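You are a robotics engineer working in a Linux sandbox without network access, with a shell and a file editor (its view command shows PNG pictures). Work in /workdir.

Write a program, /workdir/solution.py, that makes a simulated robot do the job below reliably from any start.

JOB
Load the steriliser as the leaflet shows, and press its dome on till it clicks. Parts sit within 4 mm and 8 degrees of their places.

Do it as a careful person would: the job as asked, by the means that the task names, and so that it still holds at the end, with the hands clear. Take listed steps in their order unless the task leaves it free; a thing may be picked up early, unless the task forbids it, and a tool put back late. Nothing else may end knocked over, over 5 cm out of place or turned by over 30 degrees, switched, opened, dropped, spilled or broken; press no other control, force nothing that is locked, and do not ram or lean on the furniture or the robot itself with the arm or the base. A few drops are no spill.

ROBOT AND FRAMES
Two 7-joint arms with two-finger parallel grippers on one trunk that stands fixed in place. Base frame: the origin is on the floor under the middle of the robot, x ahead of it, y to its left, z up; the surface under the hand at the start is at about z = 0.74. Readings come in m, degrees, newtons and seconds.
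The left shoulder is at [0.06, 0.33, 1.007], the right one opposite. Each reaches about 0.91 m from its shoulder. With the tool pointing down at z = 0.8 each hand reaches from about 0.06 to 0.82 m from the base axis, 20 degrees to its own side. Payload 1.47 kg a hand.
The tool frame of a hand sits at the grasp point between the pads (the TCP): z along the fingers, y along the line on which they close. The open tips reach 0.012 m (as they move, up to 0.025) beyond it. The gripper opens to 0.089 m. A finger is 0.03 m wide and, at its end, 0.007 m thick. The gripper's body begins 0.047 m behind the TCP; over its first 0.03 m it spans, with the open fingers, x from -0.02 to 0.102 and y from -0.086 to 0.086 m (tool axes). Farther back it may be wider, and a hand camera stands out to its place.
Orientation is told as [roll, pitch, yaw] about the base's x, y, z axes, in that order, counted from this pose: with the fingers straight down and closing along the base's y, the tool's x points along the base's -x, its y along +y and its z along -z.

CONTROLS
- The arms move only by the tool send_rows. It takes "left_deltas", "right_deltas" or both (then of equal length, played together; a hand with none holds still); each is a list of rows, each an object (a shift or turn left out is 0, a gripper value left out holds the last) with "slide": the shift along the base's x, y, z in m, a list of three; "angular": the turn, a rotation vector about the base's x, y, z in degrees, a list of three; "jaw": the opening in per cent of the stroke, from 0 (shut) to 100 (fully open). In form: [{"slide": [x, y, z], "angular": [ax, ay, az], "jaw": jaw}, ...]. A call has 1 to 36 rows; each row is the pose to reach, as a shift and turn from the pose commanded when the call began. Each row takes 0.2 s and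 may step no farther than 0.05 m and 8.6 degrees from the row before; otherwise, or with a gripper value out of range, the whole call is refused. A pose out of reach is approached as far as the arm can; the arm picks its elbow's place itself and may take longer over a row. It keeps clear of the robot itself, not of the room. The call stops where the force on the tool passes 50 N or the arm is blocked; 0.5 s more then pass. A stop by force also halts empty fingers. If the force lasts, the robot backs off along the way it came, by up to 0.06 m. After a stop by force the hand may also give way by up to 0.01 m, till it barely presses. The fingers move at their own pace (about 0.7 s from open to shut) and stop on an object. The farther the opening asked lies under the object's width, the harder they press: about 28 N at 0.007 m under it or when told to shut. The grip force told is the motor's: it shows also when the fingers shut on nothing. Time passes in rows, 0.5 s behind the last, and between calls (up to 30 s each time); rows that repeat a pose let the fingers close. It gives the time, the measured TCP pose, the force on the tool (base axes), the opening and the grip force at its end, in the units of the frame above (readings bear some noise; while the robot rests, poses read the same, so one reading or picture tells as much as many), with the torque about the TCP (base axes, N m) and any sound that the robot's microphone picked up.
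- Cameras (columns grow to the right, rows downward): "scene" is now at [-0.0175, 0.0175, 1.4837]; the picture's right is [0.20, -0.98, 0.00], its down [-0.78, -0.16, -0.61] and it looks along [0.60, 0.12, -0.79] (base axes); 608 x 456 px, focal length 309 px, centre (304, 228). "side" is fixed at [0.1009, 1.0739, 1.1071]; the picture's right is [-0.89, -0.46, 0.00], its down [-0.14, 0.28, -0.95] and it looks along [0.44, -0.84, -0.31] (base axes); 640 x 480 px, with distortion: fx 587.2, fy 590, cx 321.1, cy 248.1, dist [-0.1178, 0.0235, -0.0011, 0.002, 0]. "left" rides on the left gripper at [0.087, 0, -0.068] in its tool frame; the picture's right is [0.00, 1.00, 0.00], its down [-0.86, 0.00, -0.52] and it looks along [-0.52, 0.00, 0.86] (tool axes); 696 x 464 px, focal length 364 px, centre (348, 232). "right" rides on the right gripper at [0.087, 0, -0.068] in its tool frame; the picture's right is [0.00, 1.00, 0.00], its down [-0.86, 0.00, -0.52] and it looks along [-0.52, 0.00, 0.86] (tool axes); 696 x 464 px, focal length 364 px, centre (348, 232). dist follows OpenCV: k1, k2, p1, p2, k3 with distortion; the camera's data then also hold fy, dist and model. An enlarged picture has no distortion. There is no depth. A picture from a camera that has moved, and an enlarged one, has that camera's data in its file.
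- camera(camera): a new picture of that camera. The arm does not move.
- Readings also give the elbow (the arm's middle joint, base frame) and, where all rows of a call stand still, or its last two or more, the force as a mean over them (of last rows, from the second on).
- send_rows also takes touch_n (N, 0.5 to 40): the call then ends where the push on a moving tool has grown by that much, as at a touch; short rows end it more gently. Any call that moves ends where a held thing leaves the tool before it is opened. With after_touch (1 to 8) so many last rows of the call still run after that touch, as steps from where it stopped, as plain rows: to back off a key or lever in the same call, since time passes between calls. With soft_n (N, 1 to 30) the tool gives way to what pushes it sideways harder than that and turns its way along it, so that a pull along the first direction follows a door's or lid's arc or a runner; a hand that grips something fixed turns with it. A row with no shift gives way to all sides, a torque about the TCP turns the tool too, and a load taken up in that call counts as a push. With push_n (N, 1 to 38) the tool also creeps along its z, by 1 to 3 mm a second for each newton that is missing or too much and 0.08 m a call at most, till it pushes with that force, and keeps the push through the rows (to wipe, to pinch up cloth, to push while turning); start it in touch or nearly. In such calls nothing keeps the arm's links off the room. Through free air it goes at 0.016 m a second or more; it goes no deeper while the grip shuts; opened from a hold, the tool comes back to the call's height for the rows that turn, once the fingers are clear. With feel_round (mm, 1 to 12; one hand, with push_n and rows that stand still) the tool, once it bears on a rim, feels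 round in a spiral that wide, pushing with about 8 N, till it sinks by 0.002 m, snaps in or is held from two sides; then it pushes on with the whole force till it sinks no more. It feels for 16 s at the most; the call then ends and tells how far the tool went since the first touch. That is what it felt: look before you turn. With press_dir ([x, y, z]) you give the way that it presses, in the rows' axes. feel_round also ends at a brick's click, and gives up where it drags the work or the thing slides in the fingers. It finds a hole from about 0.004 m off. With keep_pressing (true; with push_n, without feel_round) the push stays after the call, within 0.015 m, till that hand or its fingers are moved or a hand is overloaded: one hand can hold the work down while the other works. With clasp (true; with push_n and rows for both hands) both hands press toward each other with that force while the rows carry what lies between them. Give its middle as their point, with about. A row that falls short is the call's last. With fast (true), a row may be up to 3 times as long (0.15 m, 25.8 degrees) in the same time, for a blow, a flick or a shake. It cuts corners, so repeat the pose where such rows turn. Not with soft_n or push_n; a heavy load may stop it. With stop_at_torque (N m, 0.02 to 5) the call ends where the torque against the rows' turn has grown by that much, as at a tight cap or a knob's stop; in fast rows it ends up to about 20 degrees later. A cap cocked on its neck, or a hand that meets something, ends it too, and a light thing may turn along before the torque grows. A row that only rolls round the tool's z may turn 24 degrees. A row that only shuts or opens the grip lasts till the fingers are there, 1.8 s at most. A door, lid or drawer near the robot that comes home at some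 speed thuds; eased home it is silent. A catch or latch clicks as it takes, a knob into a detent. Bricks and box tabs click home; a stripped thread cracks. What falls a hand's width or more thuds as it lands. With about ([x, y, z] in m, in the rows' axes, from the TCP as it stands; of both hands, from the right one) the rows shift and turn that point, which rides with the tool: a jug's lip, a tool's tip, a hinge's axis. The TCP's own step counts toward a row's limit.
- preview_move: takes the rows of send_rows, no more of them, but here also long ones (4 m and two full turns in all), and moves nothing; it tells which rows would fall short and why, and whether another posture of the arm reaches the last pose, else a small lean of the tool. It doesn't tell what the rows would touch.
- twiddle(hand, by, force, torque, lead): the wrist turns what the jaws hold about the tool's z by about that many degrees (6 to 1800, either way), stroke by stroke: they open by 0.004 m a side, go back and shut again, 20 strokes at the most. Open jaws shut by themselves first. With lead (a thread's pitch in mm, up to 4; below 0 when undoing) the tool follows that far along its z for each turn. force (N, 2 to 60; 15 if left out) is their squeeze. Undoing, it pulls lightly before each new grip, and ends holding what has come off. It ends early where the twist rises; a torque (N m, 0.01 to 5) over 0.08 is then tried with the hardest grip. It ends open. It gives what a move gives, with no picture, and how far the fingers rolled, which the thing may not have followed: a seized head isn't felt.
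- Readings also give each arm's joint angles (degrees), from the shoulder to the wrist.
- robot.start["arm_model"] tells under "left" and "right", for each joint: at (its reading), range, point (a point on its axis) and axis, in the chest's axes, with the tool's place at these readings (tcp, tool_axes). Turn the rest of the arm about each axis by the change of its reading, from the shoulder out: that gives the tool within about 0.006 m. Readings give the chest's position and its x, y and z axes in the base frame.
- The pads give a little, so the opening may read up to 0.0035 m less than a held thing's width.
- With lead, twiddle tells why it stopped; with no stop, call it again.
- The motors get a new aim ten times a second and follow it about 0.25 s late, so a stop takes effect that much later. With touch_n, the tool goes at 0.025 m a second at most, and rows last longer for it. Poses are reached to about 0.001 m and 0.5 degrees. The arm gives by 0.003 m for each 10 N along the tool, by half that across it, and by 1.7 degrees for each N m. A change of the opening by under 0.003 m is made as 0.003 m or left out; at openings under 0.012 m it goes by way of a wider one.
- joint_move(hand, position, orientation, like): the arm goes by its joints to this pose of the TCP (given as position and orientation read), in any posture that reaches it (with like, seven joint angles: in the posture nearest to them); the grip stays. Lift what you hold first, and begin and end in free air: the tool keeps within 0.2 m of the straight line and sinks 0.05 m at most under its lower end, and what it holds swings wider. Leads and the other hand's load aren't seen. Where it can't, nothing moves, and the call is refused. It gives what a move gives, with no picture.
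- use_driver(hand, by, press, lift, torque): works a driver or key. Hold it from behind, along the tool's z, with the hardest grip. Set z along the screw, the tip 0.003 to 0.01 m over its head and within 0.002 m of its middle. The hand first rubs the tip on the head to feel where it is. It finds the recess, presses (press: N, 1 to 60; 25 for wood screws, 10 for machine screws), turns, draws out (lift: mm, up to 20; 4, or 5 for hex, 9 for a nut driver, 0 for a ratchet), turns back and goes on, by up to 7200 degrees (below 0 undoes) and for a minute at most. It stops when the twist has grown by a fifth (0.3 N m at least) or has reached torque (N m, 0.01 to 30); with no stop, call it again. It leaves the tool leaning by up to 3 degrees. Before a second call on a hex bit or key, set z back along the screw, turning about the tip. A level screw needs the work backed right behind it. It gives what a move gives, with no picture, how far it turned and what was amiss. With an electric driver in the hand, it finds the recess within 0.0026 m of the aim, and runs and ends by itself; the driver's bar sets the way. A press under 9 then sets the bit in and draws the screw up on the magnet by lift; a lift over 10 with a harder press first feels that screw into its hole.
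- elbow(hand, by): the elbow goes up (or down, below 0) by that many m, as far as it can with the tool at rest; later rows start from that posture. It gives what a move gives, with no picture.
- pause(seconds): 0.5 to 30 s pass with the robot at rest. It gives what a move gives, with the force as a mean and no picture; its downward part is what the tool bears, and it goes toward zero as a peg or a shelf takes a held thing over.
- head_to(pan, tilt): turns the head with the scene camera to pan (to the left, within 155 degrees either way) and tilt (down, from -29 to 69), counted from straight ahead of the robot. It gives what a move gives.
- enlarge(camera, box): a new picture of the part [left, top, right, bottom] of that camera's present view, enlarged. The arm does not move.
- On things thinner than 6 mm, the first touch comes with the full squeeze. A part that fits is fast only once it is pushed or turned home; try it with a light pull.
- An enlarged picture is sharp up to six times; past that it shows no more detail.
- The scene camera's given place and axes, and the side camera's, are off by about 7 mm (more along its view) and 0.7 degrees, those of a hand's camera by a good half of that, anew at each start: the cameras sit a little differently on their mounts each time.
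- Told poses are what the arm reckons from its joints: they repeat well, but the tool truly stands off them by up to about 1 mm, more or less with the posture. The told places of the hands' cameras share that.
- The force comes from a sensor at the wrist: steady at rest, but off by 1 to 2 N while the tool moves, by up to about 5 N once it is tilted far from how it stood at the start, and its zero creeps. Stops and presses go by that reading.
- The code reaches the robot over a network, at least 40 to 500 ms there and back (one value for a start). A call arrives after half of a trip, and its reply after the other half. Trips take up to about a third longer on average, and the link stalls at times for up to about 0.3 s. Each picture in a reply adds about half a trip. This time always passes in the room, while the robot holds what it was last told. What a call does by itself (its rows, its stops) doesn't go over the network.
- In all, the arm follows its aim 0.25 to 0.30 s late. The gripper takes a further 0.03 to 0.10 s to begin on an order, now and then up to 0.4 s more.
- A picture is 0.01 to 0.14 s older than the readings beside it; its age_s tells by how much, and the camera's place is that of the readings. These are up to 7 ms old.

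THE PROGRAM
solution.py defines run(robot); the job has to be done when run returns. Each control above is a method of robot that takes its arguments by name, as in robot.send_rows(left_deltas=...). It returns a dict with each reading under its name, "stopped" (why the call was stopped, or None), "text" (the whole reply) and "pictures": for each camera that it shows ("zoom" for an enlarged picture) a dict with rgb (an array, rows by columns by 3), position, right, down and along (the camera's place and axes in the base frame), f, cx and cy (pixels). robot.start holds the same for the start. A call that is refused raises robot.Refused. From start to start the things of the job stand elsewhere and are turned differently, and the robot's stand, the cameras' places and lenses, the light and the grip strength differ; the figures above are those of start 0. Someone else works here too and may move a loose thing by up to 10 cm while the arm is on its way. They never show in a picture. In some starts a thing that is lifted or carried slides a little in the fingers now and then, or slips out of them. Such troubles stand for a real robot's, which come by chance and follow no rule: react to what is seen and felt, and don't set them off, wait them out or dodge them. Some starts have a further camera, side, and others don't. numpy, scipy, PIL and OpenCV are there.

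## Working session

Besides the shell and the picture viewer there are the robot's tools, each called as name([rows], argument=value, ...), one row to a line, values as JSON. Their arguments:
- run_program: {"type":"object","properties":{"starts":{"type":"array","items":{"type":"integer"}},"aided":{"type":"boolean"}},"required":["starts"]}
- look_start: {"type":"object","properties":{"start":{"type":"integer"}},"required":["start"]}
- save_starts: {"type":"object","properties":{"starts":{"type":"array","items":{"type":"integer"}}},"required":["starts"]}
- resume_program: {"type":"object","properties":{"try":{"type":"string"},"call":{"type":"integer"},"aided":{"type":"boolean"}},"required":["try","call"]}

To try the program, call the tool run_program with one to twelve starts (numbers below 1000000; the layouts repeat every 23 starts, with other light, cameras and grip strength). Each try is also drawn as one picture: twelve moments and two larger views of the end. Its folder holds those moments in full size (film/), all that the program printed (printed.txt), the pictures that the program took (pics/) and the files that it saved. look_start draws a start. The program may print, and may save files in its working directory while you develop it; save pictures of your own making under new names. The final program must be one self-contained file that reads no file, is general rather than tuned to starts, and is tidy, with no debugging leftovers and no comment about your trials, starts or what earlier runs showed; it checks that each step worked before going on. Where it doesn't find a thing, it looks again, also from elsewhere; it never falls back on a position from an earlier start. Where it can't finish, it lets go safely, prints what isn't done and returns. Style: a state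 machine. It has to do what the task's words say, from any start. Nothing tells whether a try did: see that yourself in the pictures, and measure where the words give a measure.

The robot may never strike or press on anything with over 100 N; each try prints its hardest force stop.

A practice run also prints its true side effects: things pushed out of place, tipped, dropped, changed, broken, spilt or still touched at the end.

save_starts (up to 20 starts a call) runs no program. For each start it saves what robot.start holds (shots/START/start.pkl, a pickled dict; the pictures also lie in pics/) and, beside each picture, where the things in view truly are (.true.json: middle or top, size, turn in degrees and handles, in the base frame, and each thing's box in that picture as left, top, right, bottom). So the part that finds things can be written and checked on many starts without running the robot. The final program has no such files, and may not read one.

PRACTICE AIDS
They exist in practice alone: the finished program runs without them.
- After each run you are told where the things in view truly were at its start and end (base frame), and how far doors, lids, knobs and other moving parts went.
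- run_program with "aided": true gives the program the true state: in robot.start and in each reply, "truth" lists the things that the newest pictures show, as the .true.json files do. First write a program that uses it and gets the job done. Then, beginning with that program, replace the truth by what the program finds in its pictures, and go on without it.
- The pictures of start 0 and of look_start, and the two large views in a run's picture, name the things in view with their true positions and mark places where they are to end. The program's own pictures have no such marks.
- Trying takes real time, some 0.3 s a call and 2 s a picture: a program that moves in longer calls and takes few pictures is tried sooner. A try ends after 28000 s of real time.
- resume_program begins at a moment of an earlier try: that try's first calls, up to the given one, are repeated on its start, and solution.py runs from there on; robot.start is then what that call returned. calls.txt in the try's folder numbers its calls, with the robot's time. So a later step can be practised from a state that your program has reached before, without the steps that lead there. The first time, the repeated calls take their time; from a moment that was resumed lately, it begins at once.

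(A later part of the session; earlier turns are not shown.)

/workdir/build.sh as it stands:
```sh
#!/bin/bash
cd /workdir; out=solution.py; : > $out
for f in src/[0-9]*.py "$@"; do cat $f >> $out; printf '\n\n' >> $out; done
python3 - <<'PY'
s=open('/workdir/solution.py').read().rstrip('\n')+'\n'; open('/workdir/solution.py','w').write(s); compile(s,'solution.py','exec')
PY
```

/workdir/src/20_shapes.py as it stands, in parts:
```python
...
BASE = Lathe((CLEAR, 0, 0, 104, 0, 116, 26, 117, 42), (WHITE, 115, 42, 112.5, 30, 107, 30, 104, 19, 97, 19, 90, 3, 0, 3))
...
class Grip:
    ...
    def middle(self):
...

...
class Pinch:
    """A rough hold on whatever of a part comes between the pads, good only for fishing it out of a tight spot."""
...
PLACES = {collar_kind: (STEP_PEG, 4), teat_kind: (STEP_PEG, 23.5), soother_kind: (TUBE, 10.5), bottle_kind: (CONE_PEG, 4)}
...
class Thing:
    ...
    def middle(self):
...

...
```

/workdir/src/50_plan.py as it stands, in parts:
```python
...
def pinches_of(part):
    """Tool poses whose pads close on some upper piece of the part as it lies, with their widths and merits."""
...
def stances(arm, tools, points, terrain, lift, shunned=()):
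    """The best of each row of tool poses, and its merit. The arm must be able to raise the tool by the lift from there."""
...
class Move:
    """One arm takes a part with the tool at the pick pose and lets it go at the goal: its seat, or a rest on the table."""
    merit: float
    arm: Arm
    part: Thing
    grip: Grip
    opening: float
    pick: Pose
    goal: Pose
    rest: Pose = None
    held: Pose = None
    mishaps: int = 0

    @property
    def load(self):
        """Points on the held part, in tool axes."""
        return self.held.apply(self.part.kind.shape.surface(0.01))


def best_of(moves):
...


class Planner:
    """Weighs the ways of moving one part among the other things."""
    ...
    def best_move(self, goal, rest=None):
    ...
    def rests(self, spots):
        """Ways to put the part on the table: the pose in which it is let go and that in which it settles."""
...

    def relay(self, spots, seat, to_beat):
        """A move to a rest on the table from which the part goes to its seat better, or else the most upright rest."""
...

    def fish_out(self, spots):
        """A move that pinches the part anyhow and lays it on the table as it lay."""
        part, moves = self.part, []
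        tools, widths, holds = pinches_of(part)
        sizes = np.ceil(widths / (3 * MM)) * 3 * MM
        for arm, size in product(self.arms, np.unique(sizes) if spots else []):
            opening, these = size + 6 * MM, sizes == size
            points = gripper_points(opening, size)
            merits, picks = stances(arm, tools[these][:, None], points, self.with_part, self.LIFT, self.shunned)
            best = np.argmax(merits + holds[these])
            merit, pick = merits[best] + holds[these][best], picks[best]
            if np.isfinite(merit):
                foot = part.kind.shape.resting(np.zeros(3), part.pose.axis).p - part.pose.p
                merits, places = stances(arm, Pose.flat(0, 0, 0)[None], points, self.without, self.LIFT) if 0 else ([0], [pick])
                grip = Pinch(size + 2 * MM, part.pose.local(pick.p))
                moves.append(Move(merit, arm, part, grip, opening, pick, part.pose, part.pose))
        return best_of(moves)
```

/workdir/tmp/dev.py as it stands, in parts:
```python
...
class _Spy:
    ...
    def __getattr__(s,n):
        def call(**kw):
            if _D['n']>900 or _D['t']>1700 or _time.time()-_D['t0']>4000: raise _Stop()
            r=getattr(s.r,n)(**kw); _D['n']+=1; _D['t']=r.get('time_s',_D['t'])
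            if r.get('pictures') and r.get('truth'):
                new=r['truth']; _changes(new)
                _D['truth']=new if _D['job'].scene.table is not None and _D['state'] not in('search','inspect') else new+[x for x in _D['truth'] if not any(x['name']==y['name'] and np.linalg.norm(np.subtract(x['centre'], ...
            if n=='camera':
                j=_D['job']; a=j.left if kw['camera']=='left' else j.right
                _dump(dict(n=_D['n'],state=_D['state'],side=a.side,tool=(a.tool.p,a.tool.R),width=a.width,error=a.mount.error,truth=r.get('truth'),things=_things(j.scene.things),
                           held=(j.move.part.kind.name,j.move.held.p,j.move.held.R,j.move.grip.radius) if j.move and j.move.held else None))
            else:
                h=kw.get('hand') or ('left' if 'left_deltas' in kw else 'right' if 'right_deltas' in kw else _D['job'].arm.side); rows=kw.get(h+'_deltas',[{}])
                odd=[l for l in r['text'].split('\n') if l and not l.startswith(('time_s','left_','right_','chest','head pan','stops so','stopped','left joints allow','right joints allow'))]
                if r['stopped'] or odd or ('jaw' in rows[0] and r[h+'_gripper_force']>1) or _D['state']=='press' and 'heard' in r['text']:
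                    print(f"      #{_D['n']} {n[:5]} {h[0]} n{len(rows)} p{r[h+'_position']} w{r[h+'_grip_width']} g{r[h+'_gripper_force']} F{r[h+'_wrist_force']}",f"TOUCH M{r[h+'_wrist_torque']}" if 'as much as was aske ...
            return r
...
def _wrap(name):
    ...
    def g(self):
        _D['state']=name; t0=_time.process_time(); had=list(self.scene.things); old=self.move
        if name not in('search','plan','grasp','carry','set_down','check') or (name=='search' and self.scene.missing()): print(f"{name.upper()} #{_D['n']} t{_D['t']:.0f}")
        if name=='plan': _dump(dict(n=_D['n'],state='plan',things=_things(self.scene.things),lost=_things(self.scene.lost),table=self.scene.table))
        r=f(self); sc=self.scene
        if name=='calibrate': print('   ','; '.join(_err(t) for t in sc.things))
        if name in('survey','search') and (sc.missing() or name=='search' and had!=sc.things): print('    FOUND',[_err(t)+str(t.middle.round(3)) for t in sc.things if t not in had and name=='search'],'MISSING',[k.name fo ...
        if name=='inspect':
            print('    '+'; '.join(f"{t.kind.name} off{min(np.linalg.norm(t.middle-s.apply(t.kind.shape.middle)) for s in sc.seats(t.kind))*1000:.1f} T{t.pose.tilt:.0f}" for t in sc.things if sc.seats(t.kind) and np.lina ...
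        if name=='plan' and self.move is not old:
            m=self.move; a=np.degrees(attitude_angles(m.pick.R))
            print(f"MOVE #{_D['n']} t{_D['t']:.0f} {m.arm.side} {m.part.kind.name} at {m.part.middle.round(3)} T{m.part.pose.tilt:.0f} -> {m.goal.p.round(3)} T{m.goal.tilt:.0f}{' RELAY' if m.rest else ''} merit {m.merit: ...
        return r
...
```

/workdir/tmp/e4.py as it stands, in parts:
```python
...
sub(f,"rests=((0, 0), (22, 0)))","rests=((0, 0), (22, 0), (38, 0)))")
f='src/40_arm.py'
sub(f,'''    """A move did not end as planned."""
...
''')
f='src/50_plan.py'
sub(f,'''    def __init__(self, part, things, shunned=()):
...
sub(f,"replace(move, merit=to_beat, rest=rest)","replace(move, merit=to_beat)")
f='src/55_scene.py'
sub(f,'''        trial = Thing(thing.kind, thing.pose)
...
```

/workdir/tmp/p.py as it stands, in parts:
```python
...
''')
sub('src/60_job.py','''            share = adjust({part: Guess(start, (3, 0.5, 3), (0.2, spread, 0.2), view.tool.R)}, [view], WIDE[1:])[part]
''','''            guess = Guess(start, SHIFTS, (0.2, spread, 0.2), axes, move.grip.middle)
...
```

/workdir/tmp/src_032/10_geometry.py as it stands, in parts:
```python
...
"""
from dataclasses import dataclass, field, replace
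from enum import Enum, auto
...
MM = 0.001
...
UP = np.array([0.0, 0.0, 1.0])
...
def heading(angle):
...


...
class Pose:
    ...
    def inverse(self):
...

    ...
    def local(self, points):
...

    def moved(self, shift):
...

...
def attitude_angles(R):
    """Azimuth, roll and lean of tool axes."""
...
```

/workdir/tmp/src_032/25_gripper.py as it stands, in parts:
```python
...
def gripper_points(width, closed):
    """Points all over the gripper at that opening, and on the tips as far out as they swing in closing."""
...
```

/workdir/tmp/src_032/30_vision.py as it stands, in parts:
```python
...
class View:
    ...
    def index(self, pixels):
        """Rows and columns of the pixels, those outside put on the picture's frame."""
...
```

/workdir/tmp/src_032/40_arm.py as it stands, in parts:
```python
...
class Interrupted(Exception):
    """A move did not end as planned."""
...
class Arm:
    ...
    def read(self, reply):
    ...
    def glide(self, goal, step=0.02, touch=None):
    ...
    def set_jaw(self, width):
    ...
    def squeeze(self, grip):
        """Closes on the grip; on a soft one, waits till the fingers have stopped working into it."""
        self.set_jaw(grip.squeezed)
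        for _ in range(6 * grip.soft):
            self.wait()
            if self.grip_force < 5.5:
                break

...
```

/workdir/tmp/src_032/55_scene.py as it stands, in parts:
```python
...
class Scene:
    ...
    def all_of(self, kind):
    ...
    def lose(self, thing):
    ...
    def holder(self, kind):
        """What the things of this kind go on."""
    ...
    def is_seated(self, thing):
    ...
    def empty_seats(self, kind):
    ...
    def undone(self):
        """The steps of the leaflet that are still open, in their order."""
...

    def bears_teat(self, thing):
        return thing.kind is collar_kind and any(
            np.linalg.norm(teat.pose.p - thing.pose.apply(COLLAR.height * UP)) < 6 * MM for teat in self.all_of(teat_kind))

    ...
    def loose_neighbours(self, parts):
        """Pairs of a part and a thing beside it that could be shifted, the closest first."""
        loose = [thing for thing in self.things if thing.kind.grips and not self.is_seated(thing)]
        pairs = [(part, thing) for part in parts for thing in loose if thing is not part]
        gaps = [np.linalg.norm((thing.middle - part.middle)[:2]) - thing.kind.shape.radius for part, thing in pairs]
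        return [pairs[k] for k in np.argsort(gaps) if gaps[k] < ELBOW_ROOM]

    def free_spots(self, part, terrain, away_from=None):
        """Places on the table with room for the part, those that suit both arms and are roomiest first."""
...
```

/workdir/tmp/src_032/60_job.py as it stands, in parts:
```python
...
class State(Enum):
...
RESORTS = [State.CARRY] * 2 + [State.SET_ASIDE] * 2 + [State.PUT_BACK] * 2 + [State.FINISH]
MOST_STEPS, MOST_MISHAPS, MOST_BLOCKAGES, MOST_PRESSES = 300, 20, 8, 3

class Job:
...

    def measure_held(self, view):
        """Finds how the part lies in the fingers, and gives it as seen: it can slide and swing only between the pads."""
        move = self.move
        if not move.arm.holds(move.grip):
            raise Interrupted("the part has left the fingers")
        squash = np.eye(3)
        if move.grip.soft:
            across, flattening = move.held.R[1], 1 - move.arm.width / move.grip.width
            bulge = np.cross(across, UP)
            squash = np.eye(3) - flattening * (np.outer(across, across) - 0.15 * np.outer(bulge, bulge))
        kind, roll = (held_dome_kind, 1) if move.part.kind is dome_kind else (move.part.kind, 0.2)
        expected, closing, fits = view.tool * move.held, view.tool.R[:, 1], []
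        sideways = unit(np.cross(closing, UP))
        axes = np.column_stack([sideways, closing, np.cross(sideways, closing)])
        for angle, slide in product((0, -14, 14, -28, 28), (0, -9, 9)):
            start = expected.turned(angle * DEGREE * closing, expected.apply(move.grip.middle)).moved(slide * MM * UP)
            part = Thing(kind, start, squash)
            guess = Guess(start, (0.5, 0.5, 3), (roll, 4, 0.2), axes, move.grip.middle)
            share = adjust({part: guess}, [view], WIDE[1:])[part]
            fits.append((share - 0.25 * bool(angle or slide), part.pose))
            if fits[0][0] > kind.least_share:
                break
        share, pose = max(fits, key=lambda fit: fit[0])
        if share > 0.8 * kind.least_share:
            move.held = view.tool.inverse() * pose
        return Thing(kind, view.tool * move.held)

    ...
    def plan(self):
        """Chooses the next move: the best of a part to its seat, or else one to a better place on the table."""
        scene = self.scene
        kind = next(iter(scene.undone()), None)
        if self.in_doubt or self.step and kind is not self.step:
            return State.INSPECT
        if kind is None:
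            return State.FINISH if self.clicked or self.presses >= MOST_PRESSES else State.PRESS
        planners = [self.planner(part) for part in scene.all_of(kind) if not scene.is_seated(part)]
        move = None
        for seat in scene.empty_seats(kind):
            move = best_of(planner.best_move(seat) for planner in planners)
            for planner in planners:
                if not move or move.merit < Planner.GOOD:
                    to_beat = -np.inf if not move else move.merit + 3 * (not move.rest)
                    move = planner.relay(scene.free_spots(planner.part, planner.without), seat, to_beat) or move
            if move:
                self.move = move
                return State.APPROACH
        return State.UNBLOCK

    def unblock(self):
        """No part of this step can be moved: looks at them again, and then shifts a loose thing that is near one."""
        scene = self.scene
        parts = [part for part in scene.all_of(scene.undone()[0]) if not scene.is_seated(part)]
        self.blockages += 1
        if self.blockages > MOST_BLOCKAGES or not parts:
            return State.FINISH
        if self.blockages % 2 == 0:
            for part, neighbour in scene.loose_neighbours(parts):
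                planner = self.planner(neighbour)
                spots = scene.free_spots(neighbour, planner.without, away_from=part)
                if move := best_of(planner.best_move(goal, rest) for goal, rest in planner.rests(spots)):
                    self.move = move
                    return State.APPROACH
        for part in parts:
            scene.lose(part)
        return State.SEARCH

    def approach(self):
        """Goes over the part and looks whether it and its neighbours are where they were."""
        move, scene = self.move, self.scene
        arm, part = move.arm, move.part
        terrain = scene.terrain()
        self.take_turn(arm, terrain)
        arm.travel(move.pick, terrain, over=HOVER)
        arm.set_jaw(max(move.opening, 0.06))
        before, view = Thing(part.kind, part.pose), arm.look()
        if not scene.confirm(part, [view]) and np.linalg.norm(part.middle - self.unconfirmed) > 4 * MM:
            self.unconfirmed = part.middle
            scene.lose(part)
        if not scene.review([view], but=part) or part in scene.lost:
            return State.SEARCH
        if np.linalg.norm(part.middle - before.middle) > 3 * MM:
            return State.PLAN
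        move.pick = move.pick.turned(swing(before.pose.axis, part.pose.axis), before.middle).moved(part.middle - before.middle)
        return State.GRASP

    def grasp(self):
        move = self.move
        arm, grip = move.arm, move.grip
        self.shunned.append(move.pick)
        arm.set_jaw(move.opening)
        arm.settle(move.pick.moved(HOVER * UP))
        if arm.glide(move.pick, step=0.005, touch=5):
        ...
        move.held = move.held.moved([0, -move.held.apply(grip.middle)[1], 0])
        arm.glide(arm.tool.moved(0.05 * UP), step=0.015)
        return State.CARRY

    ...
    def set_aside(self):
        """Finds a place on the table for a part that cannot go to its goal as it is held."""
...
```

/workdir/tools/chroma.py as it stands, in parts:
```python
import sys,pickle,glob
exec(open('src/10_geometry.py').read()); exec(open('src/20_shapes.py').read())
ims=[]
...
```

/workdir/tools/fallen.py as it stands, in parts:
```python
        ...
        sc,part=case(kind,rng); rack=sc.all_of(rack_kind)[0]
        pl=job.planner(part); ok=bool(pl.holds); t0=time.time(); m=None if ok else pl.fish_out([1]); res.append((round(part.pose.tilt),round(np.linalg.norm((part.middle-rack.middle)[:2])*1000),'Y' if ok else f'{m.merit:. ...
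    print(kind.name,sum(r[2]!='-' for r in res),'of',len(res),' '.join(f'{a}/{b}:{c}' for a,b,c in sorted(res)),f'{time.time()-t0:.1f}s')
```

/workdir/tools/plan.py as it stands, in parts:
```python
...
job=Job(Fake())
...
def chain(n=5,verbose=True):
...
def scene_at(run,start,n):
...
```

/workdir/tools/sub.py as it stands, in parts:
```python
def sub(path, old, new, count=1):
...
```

```bash
cd /workdir && python3 - <<'E'
import sys; sys.path.insert(0,'tools')
from sub import sub
p='src/50_plan.py'
s=open(p).read(); s=s[:s.index('    def fish_out')]+'''    def fish_out(self):
        """A move that pinches the part anyhow; where it is laid down is settled once it is held."""
        tools, widths, holds = pinches_of(self.part)
        sizes, moves = np.ceil(widths / (3 * MM)) * 3 * MM, []
        for arm, size in product(self.arms, np.unique(sizes)):
            opening = size + 7 * MM
            merits, picks = stances(arm, tools[sizes == size][:, None], gripper_points(opening, size), self.with_part, self.LIFT,
                                    self.shunned)
            merits += holds[sizes == size]
            pick = picks[np.argmax(merits)]
            moves.append(Move(merits.max(), arm, self.part, Pinch(size + 2 * MM, self.part.pose.local(pick.p)), opening, pick))
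        return best_of(moves)
'''
open(p,'w').write(s)
sub(p,'''    goal: Pose
    rest''','''    goal: Pose = None
    rest''')
sub('tools/fallen.py','pl.fish_out([1])','pl.fish_out()')
p='src/55_scene.py'
sub(p,'''    def bears_teat(self''','''    def lies_in_base(self, thing):
        return any(np.linalg.norm((thing.middle - base.middle)[:2]) < BASE.radius for base in self.all_of(base_kind))

    def to_move(self, kind):
        """The things of this kind that are not in place; if any has fallen into the steriliser, only those."""
        loose = [thing for thing in self.all_of(kind) if not self.is_seated(thing)]
        return list(filter(self.lies_in_base, loose)) or loose

    def bears_teat(self''')
p='src/60_job.py'
sub(p,"planners = [self.planner(part) for part in scene.all_of(kind) if not scene.is_seated(part)]","planners = [self.planner(part) for part in scene.to_move(kind)]")
sub(p,'''        """No part of this step can be moved: looks at them again, and then shifts a loose thing that is near one."""
        scene = self.scene
        parts = [part for part in scene.all_of(scene.undone()[0]) if not scene.is_seated(part)]
        self.blockages += 1
        if self.blockages > MOST_BLOCKAGES or not parts:
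            return State.FINISH
        if self.blockages % 2 == 0:
            for part, neighbour in scene.loose_neighbours(parts):
                planner = self.planner(neighbour)
                spots = scene.free_spots(neighbour, planner.without, away_from=part)
                if move := best_of(planner.best_move(goal, rest) for goal, rest in planner.rests(spots)):
                    self.move = move
                    return State.APPROACH
        for part in parts:
''','''        """No part of this step can go on its way: looks at them again, then shifts a neighbour or fishes the part out."""
        scene = self.scene
        parts = scene.to_move(scene.undone()[0])
        self.blockages += 1
        if self.blockages > MOST_BLOCKAGES or not parts:
            return State.FINISH
        if self.blockages % 3 != 1:
            shifts = (self.planner(neighbour).clear_away(scene, part) for part, neighbour in scene.loose_neighbours(parts))
            pinches = (self.planner(part).fish_out() for part in parts if part.kind in PLACES)
            if move := next(filter(None, chain(shifts, pinches)), None):
                self.move = move
                return State.APPROACH
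        for part in parts:
''')
sub(p,'''        arm.glide(arm.tool.moved(0.05 * UP), step=0.015)
        return State.CARRY''','''        arm.glide(arm.tool.moved(0.05 * UP), step=0.015)
        return State.CARRY if move.goal else State.SET_ASIDE''')
sub(p,'MOST_STEPS, MOST_MISHAPS, MOST_BLOCKAGES, MOST_PRESSES = 300, 20, 8, 3','MOST_STEPS, MOST_MISHAPS, MOST_BLOCKAGES, MOST_PRESSES = 300, 20, 15, 3')
E
grep -n "move.goal\|\.goal" src/60_job.py tmp/dev.py | cut -c1-170
```

```text
src/60_job.py:245:        return State.CARRY if move.goal else State.SET_ASIDE
src/60_job.py:253:        merit, place = self.placing_pose(planner, move.goal)
src/60_job.py:268:        move.goal = goal
src/60_job.py:274:        place = move.goal * move.held.inverse()
src/60_job.py:282:        part.pose = move.rest or move.goal
src/60_job.py:369:        move.goal, move.rest = rests[np.argmax(merits)]
tmp/dev.py:87:            print(f"MOVE #{_D['n']} t{_D['t']:.0f} {m.arm.side} {m.part.kind.name} at {m.part.middle.round(3)} T{m.part.pose.tilt:.0f} -> {m.goal.p.round(3)
```

```bash
cd /workdir && python3 - <<'E'
import sys; sys.path.insert(0,'tools')
from sub import sub
p='src/60_job.py'
s=open(p).read()
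a=s.index("        planners = [self.planner(part) for part in scene.to_move(kind)]"); b=s.index("    def approach(self):")
s=s[:a]+'''        planners = [self.planner(part) for part in scene.to_move(kind)]
        move = next(filter(None, (self.move_toward(seat, planners) for seat in scene.empty_seats(kind))), None)
        if not move or move.merit < Planner.GOOD:
            move = best_of([move] + [planner.fish_out() for planner in planners if scene.lies_in_base(planner.part)])
        self.move = move or self.move
        return State.APPROACH if move else State.UNBLOCK

    def unblock(self):
        """No part of this step can be moved: looks at them again, and then shifts a neighbour or fishes one out."""
        scene = self.scene
        parts = scene.to_move(scene.undone()[0])
        self.blockages += 1
        if self.blockages > MOST_BLOCKAGES or not parts:
            return State.FINISH
        if self.blockages % 2 == 0:
            shifts = (self.move_away(neighbour, part) for part, neighbour in scene.loose_neighbours(parts))
            if move := next(filter(None, shifts), None) or best_of(self.planner(part).fish_out() for part in parts):
                self.move = move
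                return State.APPROACH
        for part in parts:
            scene.lose(part)
        return State.SEARCH

'''+s[b:]
open(p,'w').write(s)
sub(p,'''    def measure_held(self, view):''','''    def move_toward(self, seat, planners):
        """The best move of one of the parts to the seat, or else one to a better place on the table."""
        move = best_of(planner.best_move(seat) for planner in planners)
        for planner in planners:
            if not move or move.merit < Planner.GOOD:
                to_beat = -np.inf if not move else move.merit + 3 * (not move.rest)
                move = planner.relay(self.scene.free_spots(planner.part, planner.without), seat, to_beat) or move
        return move

    def move_away(self, neighbour, part):
        planner = self.planner(neighbour)
        spots = self.scene.free_spots(neighbour, planner.without, away_from=part)
        return best_of(planner.best_move(goal, rest) for goal, rest in planner.rests(spots))

    def measure_held(self, view):''')
sub(p,'''"""Chooses the next move: the best of a part to its seat, or else one to a better place on the table."""''','''"""Chooses the next move of the first step that is still open."""''')
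sub(p,'300, 20, 15, 3','300, 20, 10, 3')
p='src/50_plan.py'
sub(p,'''        """A move that pinches the part anyhow; where it is laid down is settled once it is held."""
''','''        """A move that pinches a small part anyhow; where it is laid down is settled once it is held."""
        if self.part.kind not in PLACES:
            return None
''')
sub(p,"merits += holds[sizes == size]","merits += holds[sizes == size] - 10")
p='src/55_scene.py'
sub(p,"for part in parts for thing in loose if thing is not part]","for part in parts for thing in loose\n                 if thing is not part and self.lies_in_base(thing) == self.lies_in_base(part)]")
p='src/40_arm.py'
sub(p,'''        """Closes on the grip; on a soft one, waits till the fingers have stopped working into it."""
        self.set_jaw(grip.squeezed)
''','''        """Closes on the grip; on a soft one, which they may rebound from, waits till the fingers have come to rest."""
        with suppress(Interrupted):
            self.set_jaw(grip.squeezed)
''')
sub('src/10_geometry.py','from dataclasses import','from contextlib import suppress\nfrom dataclasses import')
p='tmp/dev.py'
sub(p,"-> {m.goal.p.round(3)} T{m.goal.tilt:.0f}{' RELAY' if m.rest else ''} merit {m.merit:.1f} r{m.grip.radius}","-> {(m.goal or m.pick).p.round(3)} T{(m.goal or m.part.pose).tilt:.0f}{' RELAY' if m.rest else '' if m.goal else ' RELAY PINCH'} merit {m.merit:.1f} r{m.grip.width*500:.1f}")
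sub(p,"j.move.grip.radius)","j.move.grip.width*500)")
E
cat tools/line.py
```

```text
"""one condensed line of events per try: tools/line.py RUNNO [starts]"""
import sys,glob,re
run=sys.argv[1]
for d in sorted(glob.glob(f'/workdir/runs/{int(run):03d}_start*'),key=lambda d:int(d.split('start')[1])):
    s=d.split('start')[1]
    if sys.argv[2:] and s not in sys.argv[2:]: continue
    out=[]
    for l in open(d+'/printed.txt'):
        l=l.strip()
        if m:=re.match(r'MOVE #(\d+) t\d+ (\w)\w+ (\w+) at .*?\] T(\d+) -> .*?\] T(\d+)( RELAY)? merit (\S+)',l):
            n,a,k,t0,t1,rel,mer=m.groups(); k={'rack':'R','dome':'D'}.get(k,k[0])
            out.append(k+(t0 if int(t0)>3 else '')+('>'+t1 if rel else '')+("'" if a=='r' else '')+(f'({float(mer):.0f})' if float(mer)<-19 else ''))
            last=n
        elif m:=re.match(r'(\w+) interrupted: (.*)',l): out.append(f'!{m[1]}@{seen}:'+m[2].replace('the ','')[:32]+'!')
        elif m:=re.match(r'LOST (\w+)',l): out.append('L'+m[1][:3])
        elif l.startswith('FOUND') and 'MISSING []' not in l: out.append('M'+''.join(x[:3] for x in re.findall(r"'(\w+)'",l.split('MISSING')[1])))
        elif l.startswith('SET_ASIDE'): out.append('ASIDE')
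        elif l.startswith(('PUT_BACK','UNBLOCK')): out.append(l.split()[0])
        elif l.startswith('PRESS'): out.append('P')
        elif l.startswith(('END','WATCH','Done','Not done')) or 'Error' in l: out.append('| '+l.replace('Done: the steriliser is loaded and its dome has clicked.','DONE').replace(' not in place','')[:70])
        if 'heard' in l: out.append('~'+l.split('heard:')[1].split()[0].strip(','))
        if 'leant' in l and 'interrupted' not in l: out.append('~LEANT')
        if m:=re.search(r'#(\d+)',l): seen=m[1]
    print(s+':',' '.join(out))
```

```bash
cd /workdir && cat > tmp/drop.py <<'E'
# ---- test: lets parts fall over the rack
_rng=np.random.default_rng(); _left={collar_kind:[0,0,1],teat_kind:[0,1,1],soother_kind:[1,0,1],bottle_kind:[0,0,0]}
_sd=Job.set_down
def _drop(self):
    m=self.move; q=_left.get(m.part.kind)
    if not m.rest and q and q.pop(0):
        rack=self.scene.holder(m.part.kind); arm=m.arm
        arm.glide(arm.tool.moved(.035*UP))
        spot=rack.pose.p+_rng.uniform(.02,.075)*heading(_rng.uniform(0,6.28)); d=(spot-(arm.tool*m.held).p)*[1,1,0]
        try: arm.glide(arm.tool.moved(d)); arm.set_jaw(.06)
        except Interrupted: arm.set_jaw(.06)
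        raise Interrupted('DROPPED')
    return _sd(self)
Job.set_down=_drop
_pl=Job.plan
def _plan(self):
    if not self.in_doubt and self.step is None and self.scene.undone()[0] is bottle_kind: return State.FINISH
    return _pl(self)
Job.plan=_plan
E
sed -i "s/_D\['n'\]>900 or _D\['t'\]>1700 or _time.time()-_D\['t0'\]>4000/_D['n']>1100 or _D['t']>2200 or _time.time()-_D['t0']>4000/" tmp/dev.py
sed -i "s/+('>'+t1 if rel else '')/+('*' if 'PINCH' in l else '>'+t1 if rel else '')/; s/( RELAY)? merit/( RELAY)?(?: PINCH)? merit/" tools/line.py
cat > tmp/p207.py <<'E'
exec(open('/workdir/tools/plan.py').read())
for n in (233,261):
    sc=scene_at(32,207,n); job.in_doubt=False; t0=time.time(); st=job.plan(); m=job.move
    print(st,m.merit,m.part.middle.round(3),m.grip,m.opening,np.degrees(attitude_angles(m.pick.R)).round(),time.time()-t0)
    m.held=m.pick.inverse()*m.part.pose; t0=time.time(); print(job.set_aside(),m.goal.p,m.goal.tilt,time.time()-t0)
print(resource.getrusage(0).ru_maxrss/1e3)
E
python3 tmp/p207.py && ./build.sh tmp/dev.py tmp/drop.py
```

```text
State.APPROACH -21.502644451025603 [0.656 0.198 0.782] Pinch(width=np.float64(0.035), middle=array([-0.02284263, -0.00279935,  0.00557115])) 0.04 [60. -0.  0.] 2.932486057281494
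State.CARRY [ 0.45       -0.10251422  0.77379321] 129.0 0.28496623039245605
State.APPROACH -22.713809269246283 [0.656 0.198 0.782] Pinch(width=np.float64(0.038000000000000006), middle=array([-0.01746545, -0.00477116,  0.00551966])) 0.043000000000000003 [60. -0.  0.] 1.9889719486236572
State.CARRY [ 0.45       -0.08251422  0.77379321] 129.0 0.30074214935302734
193.228
```

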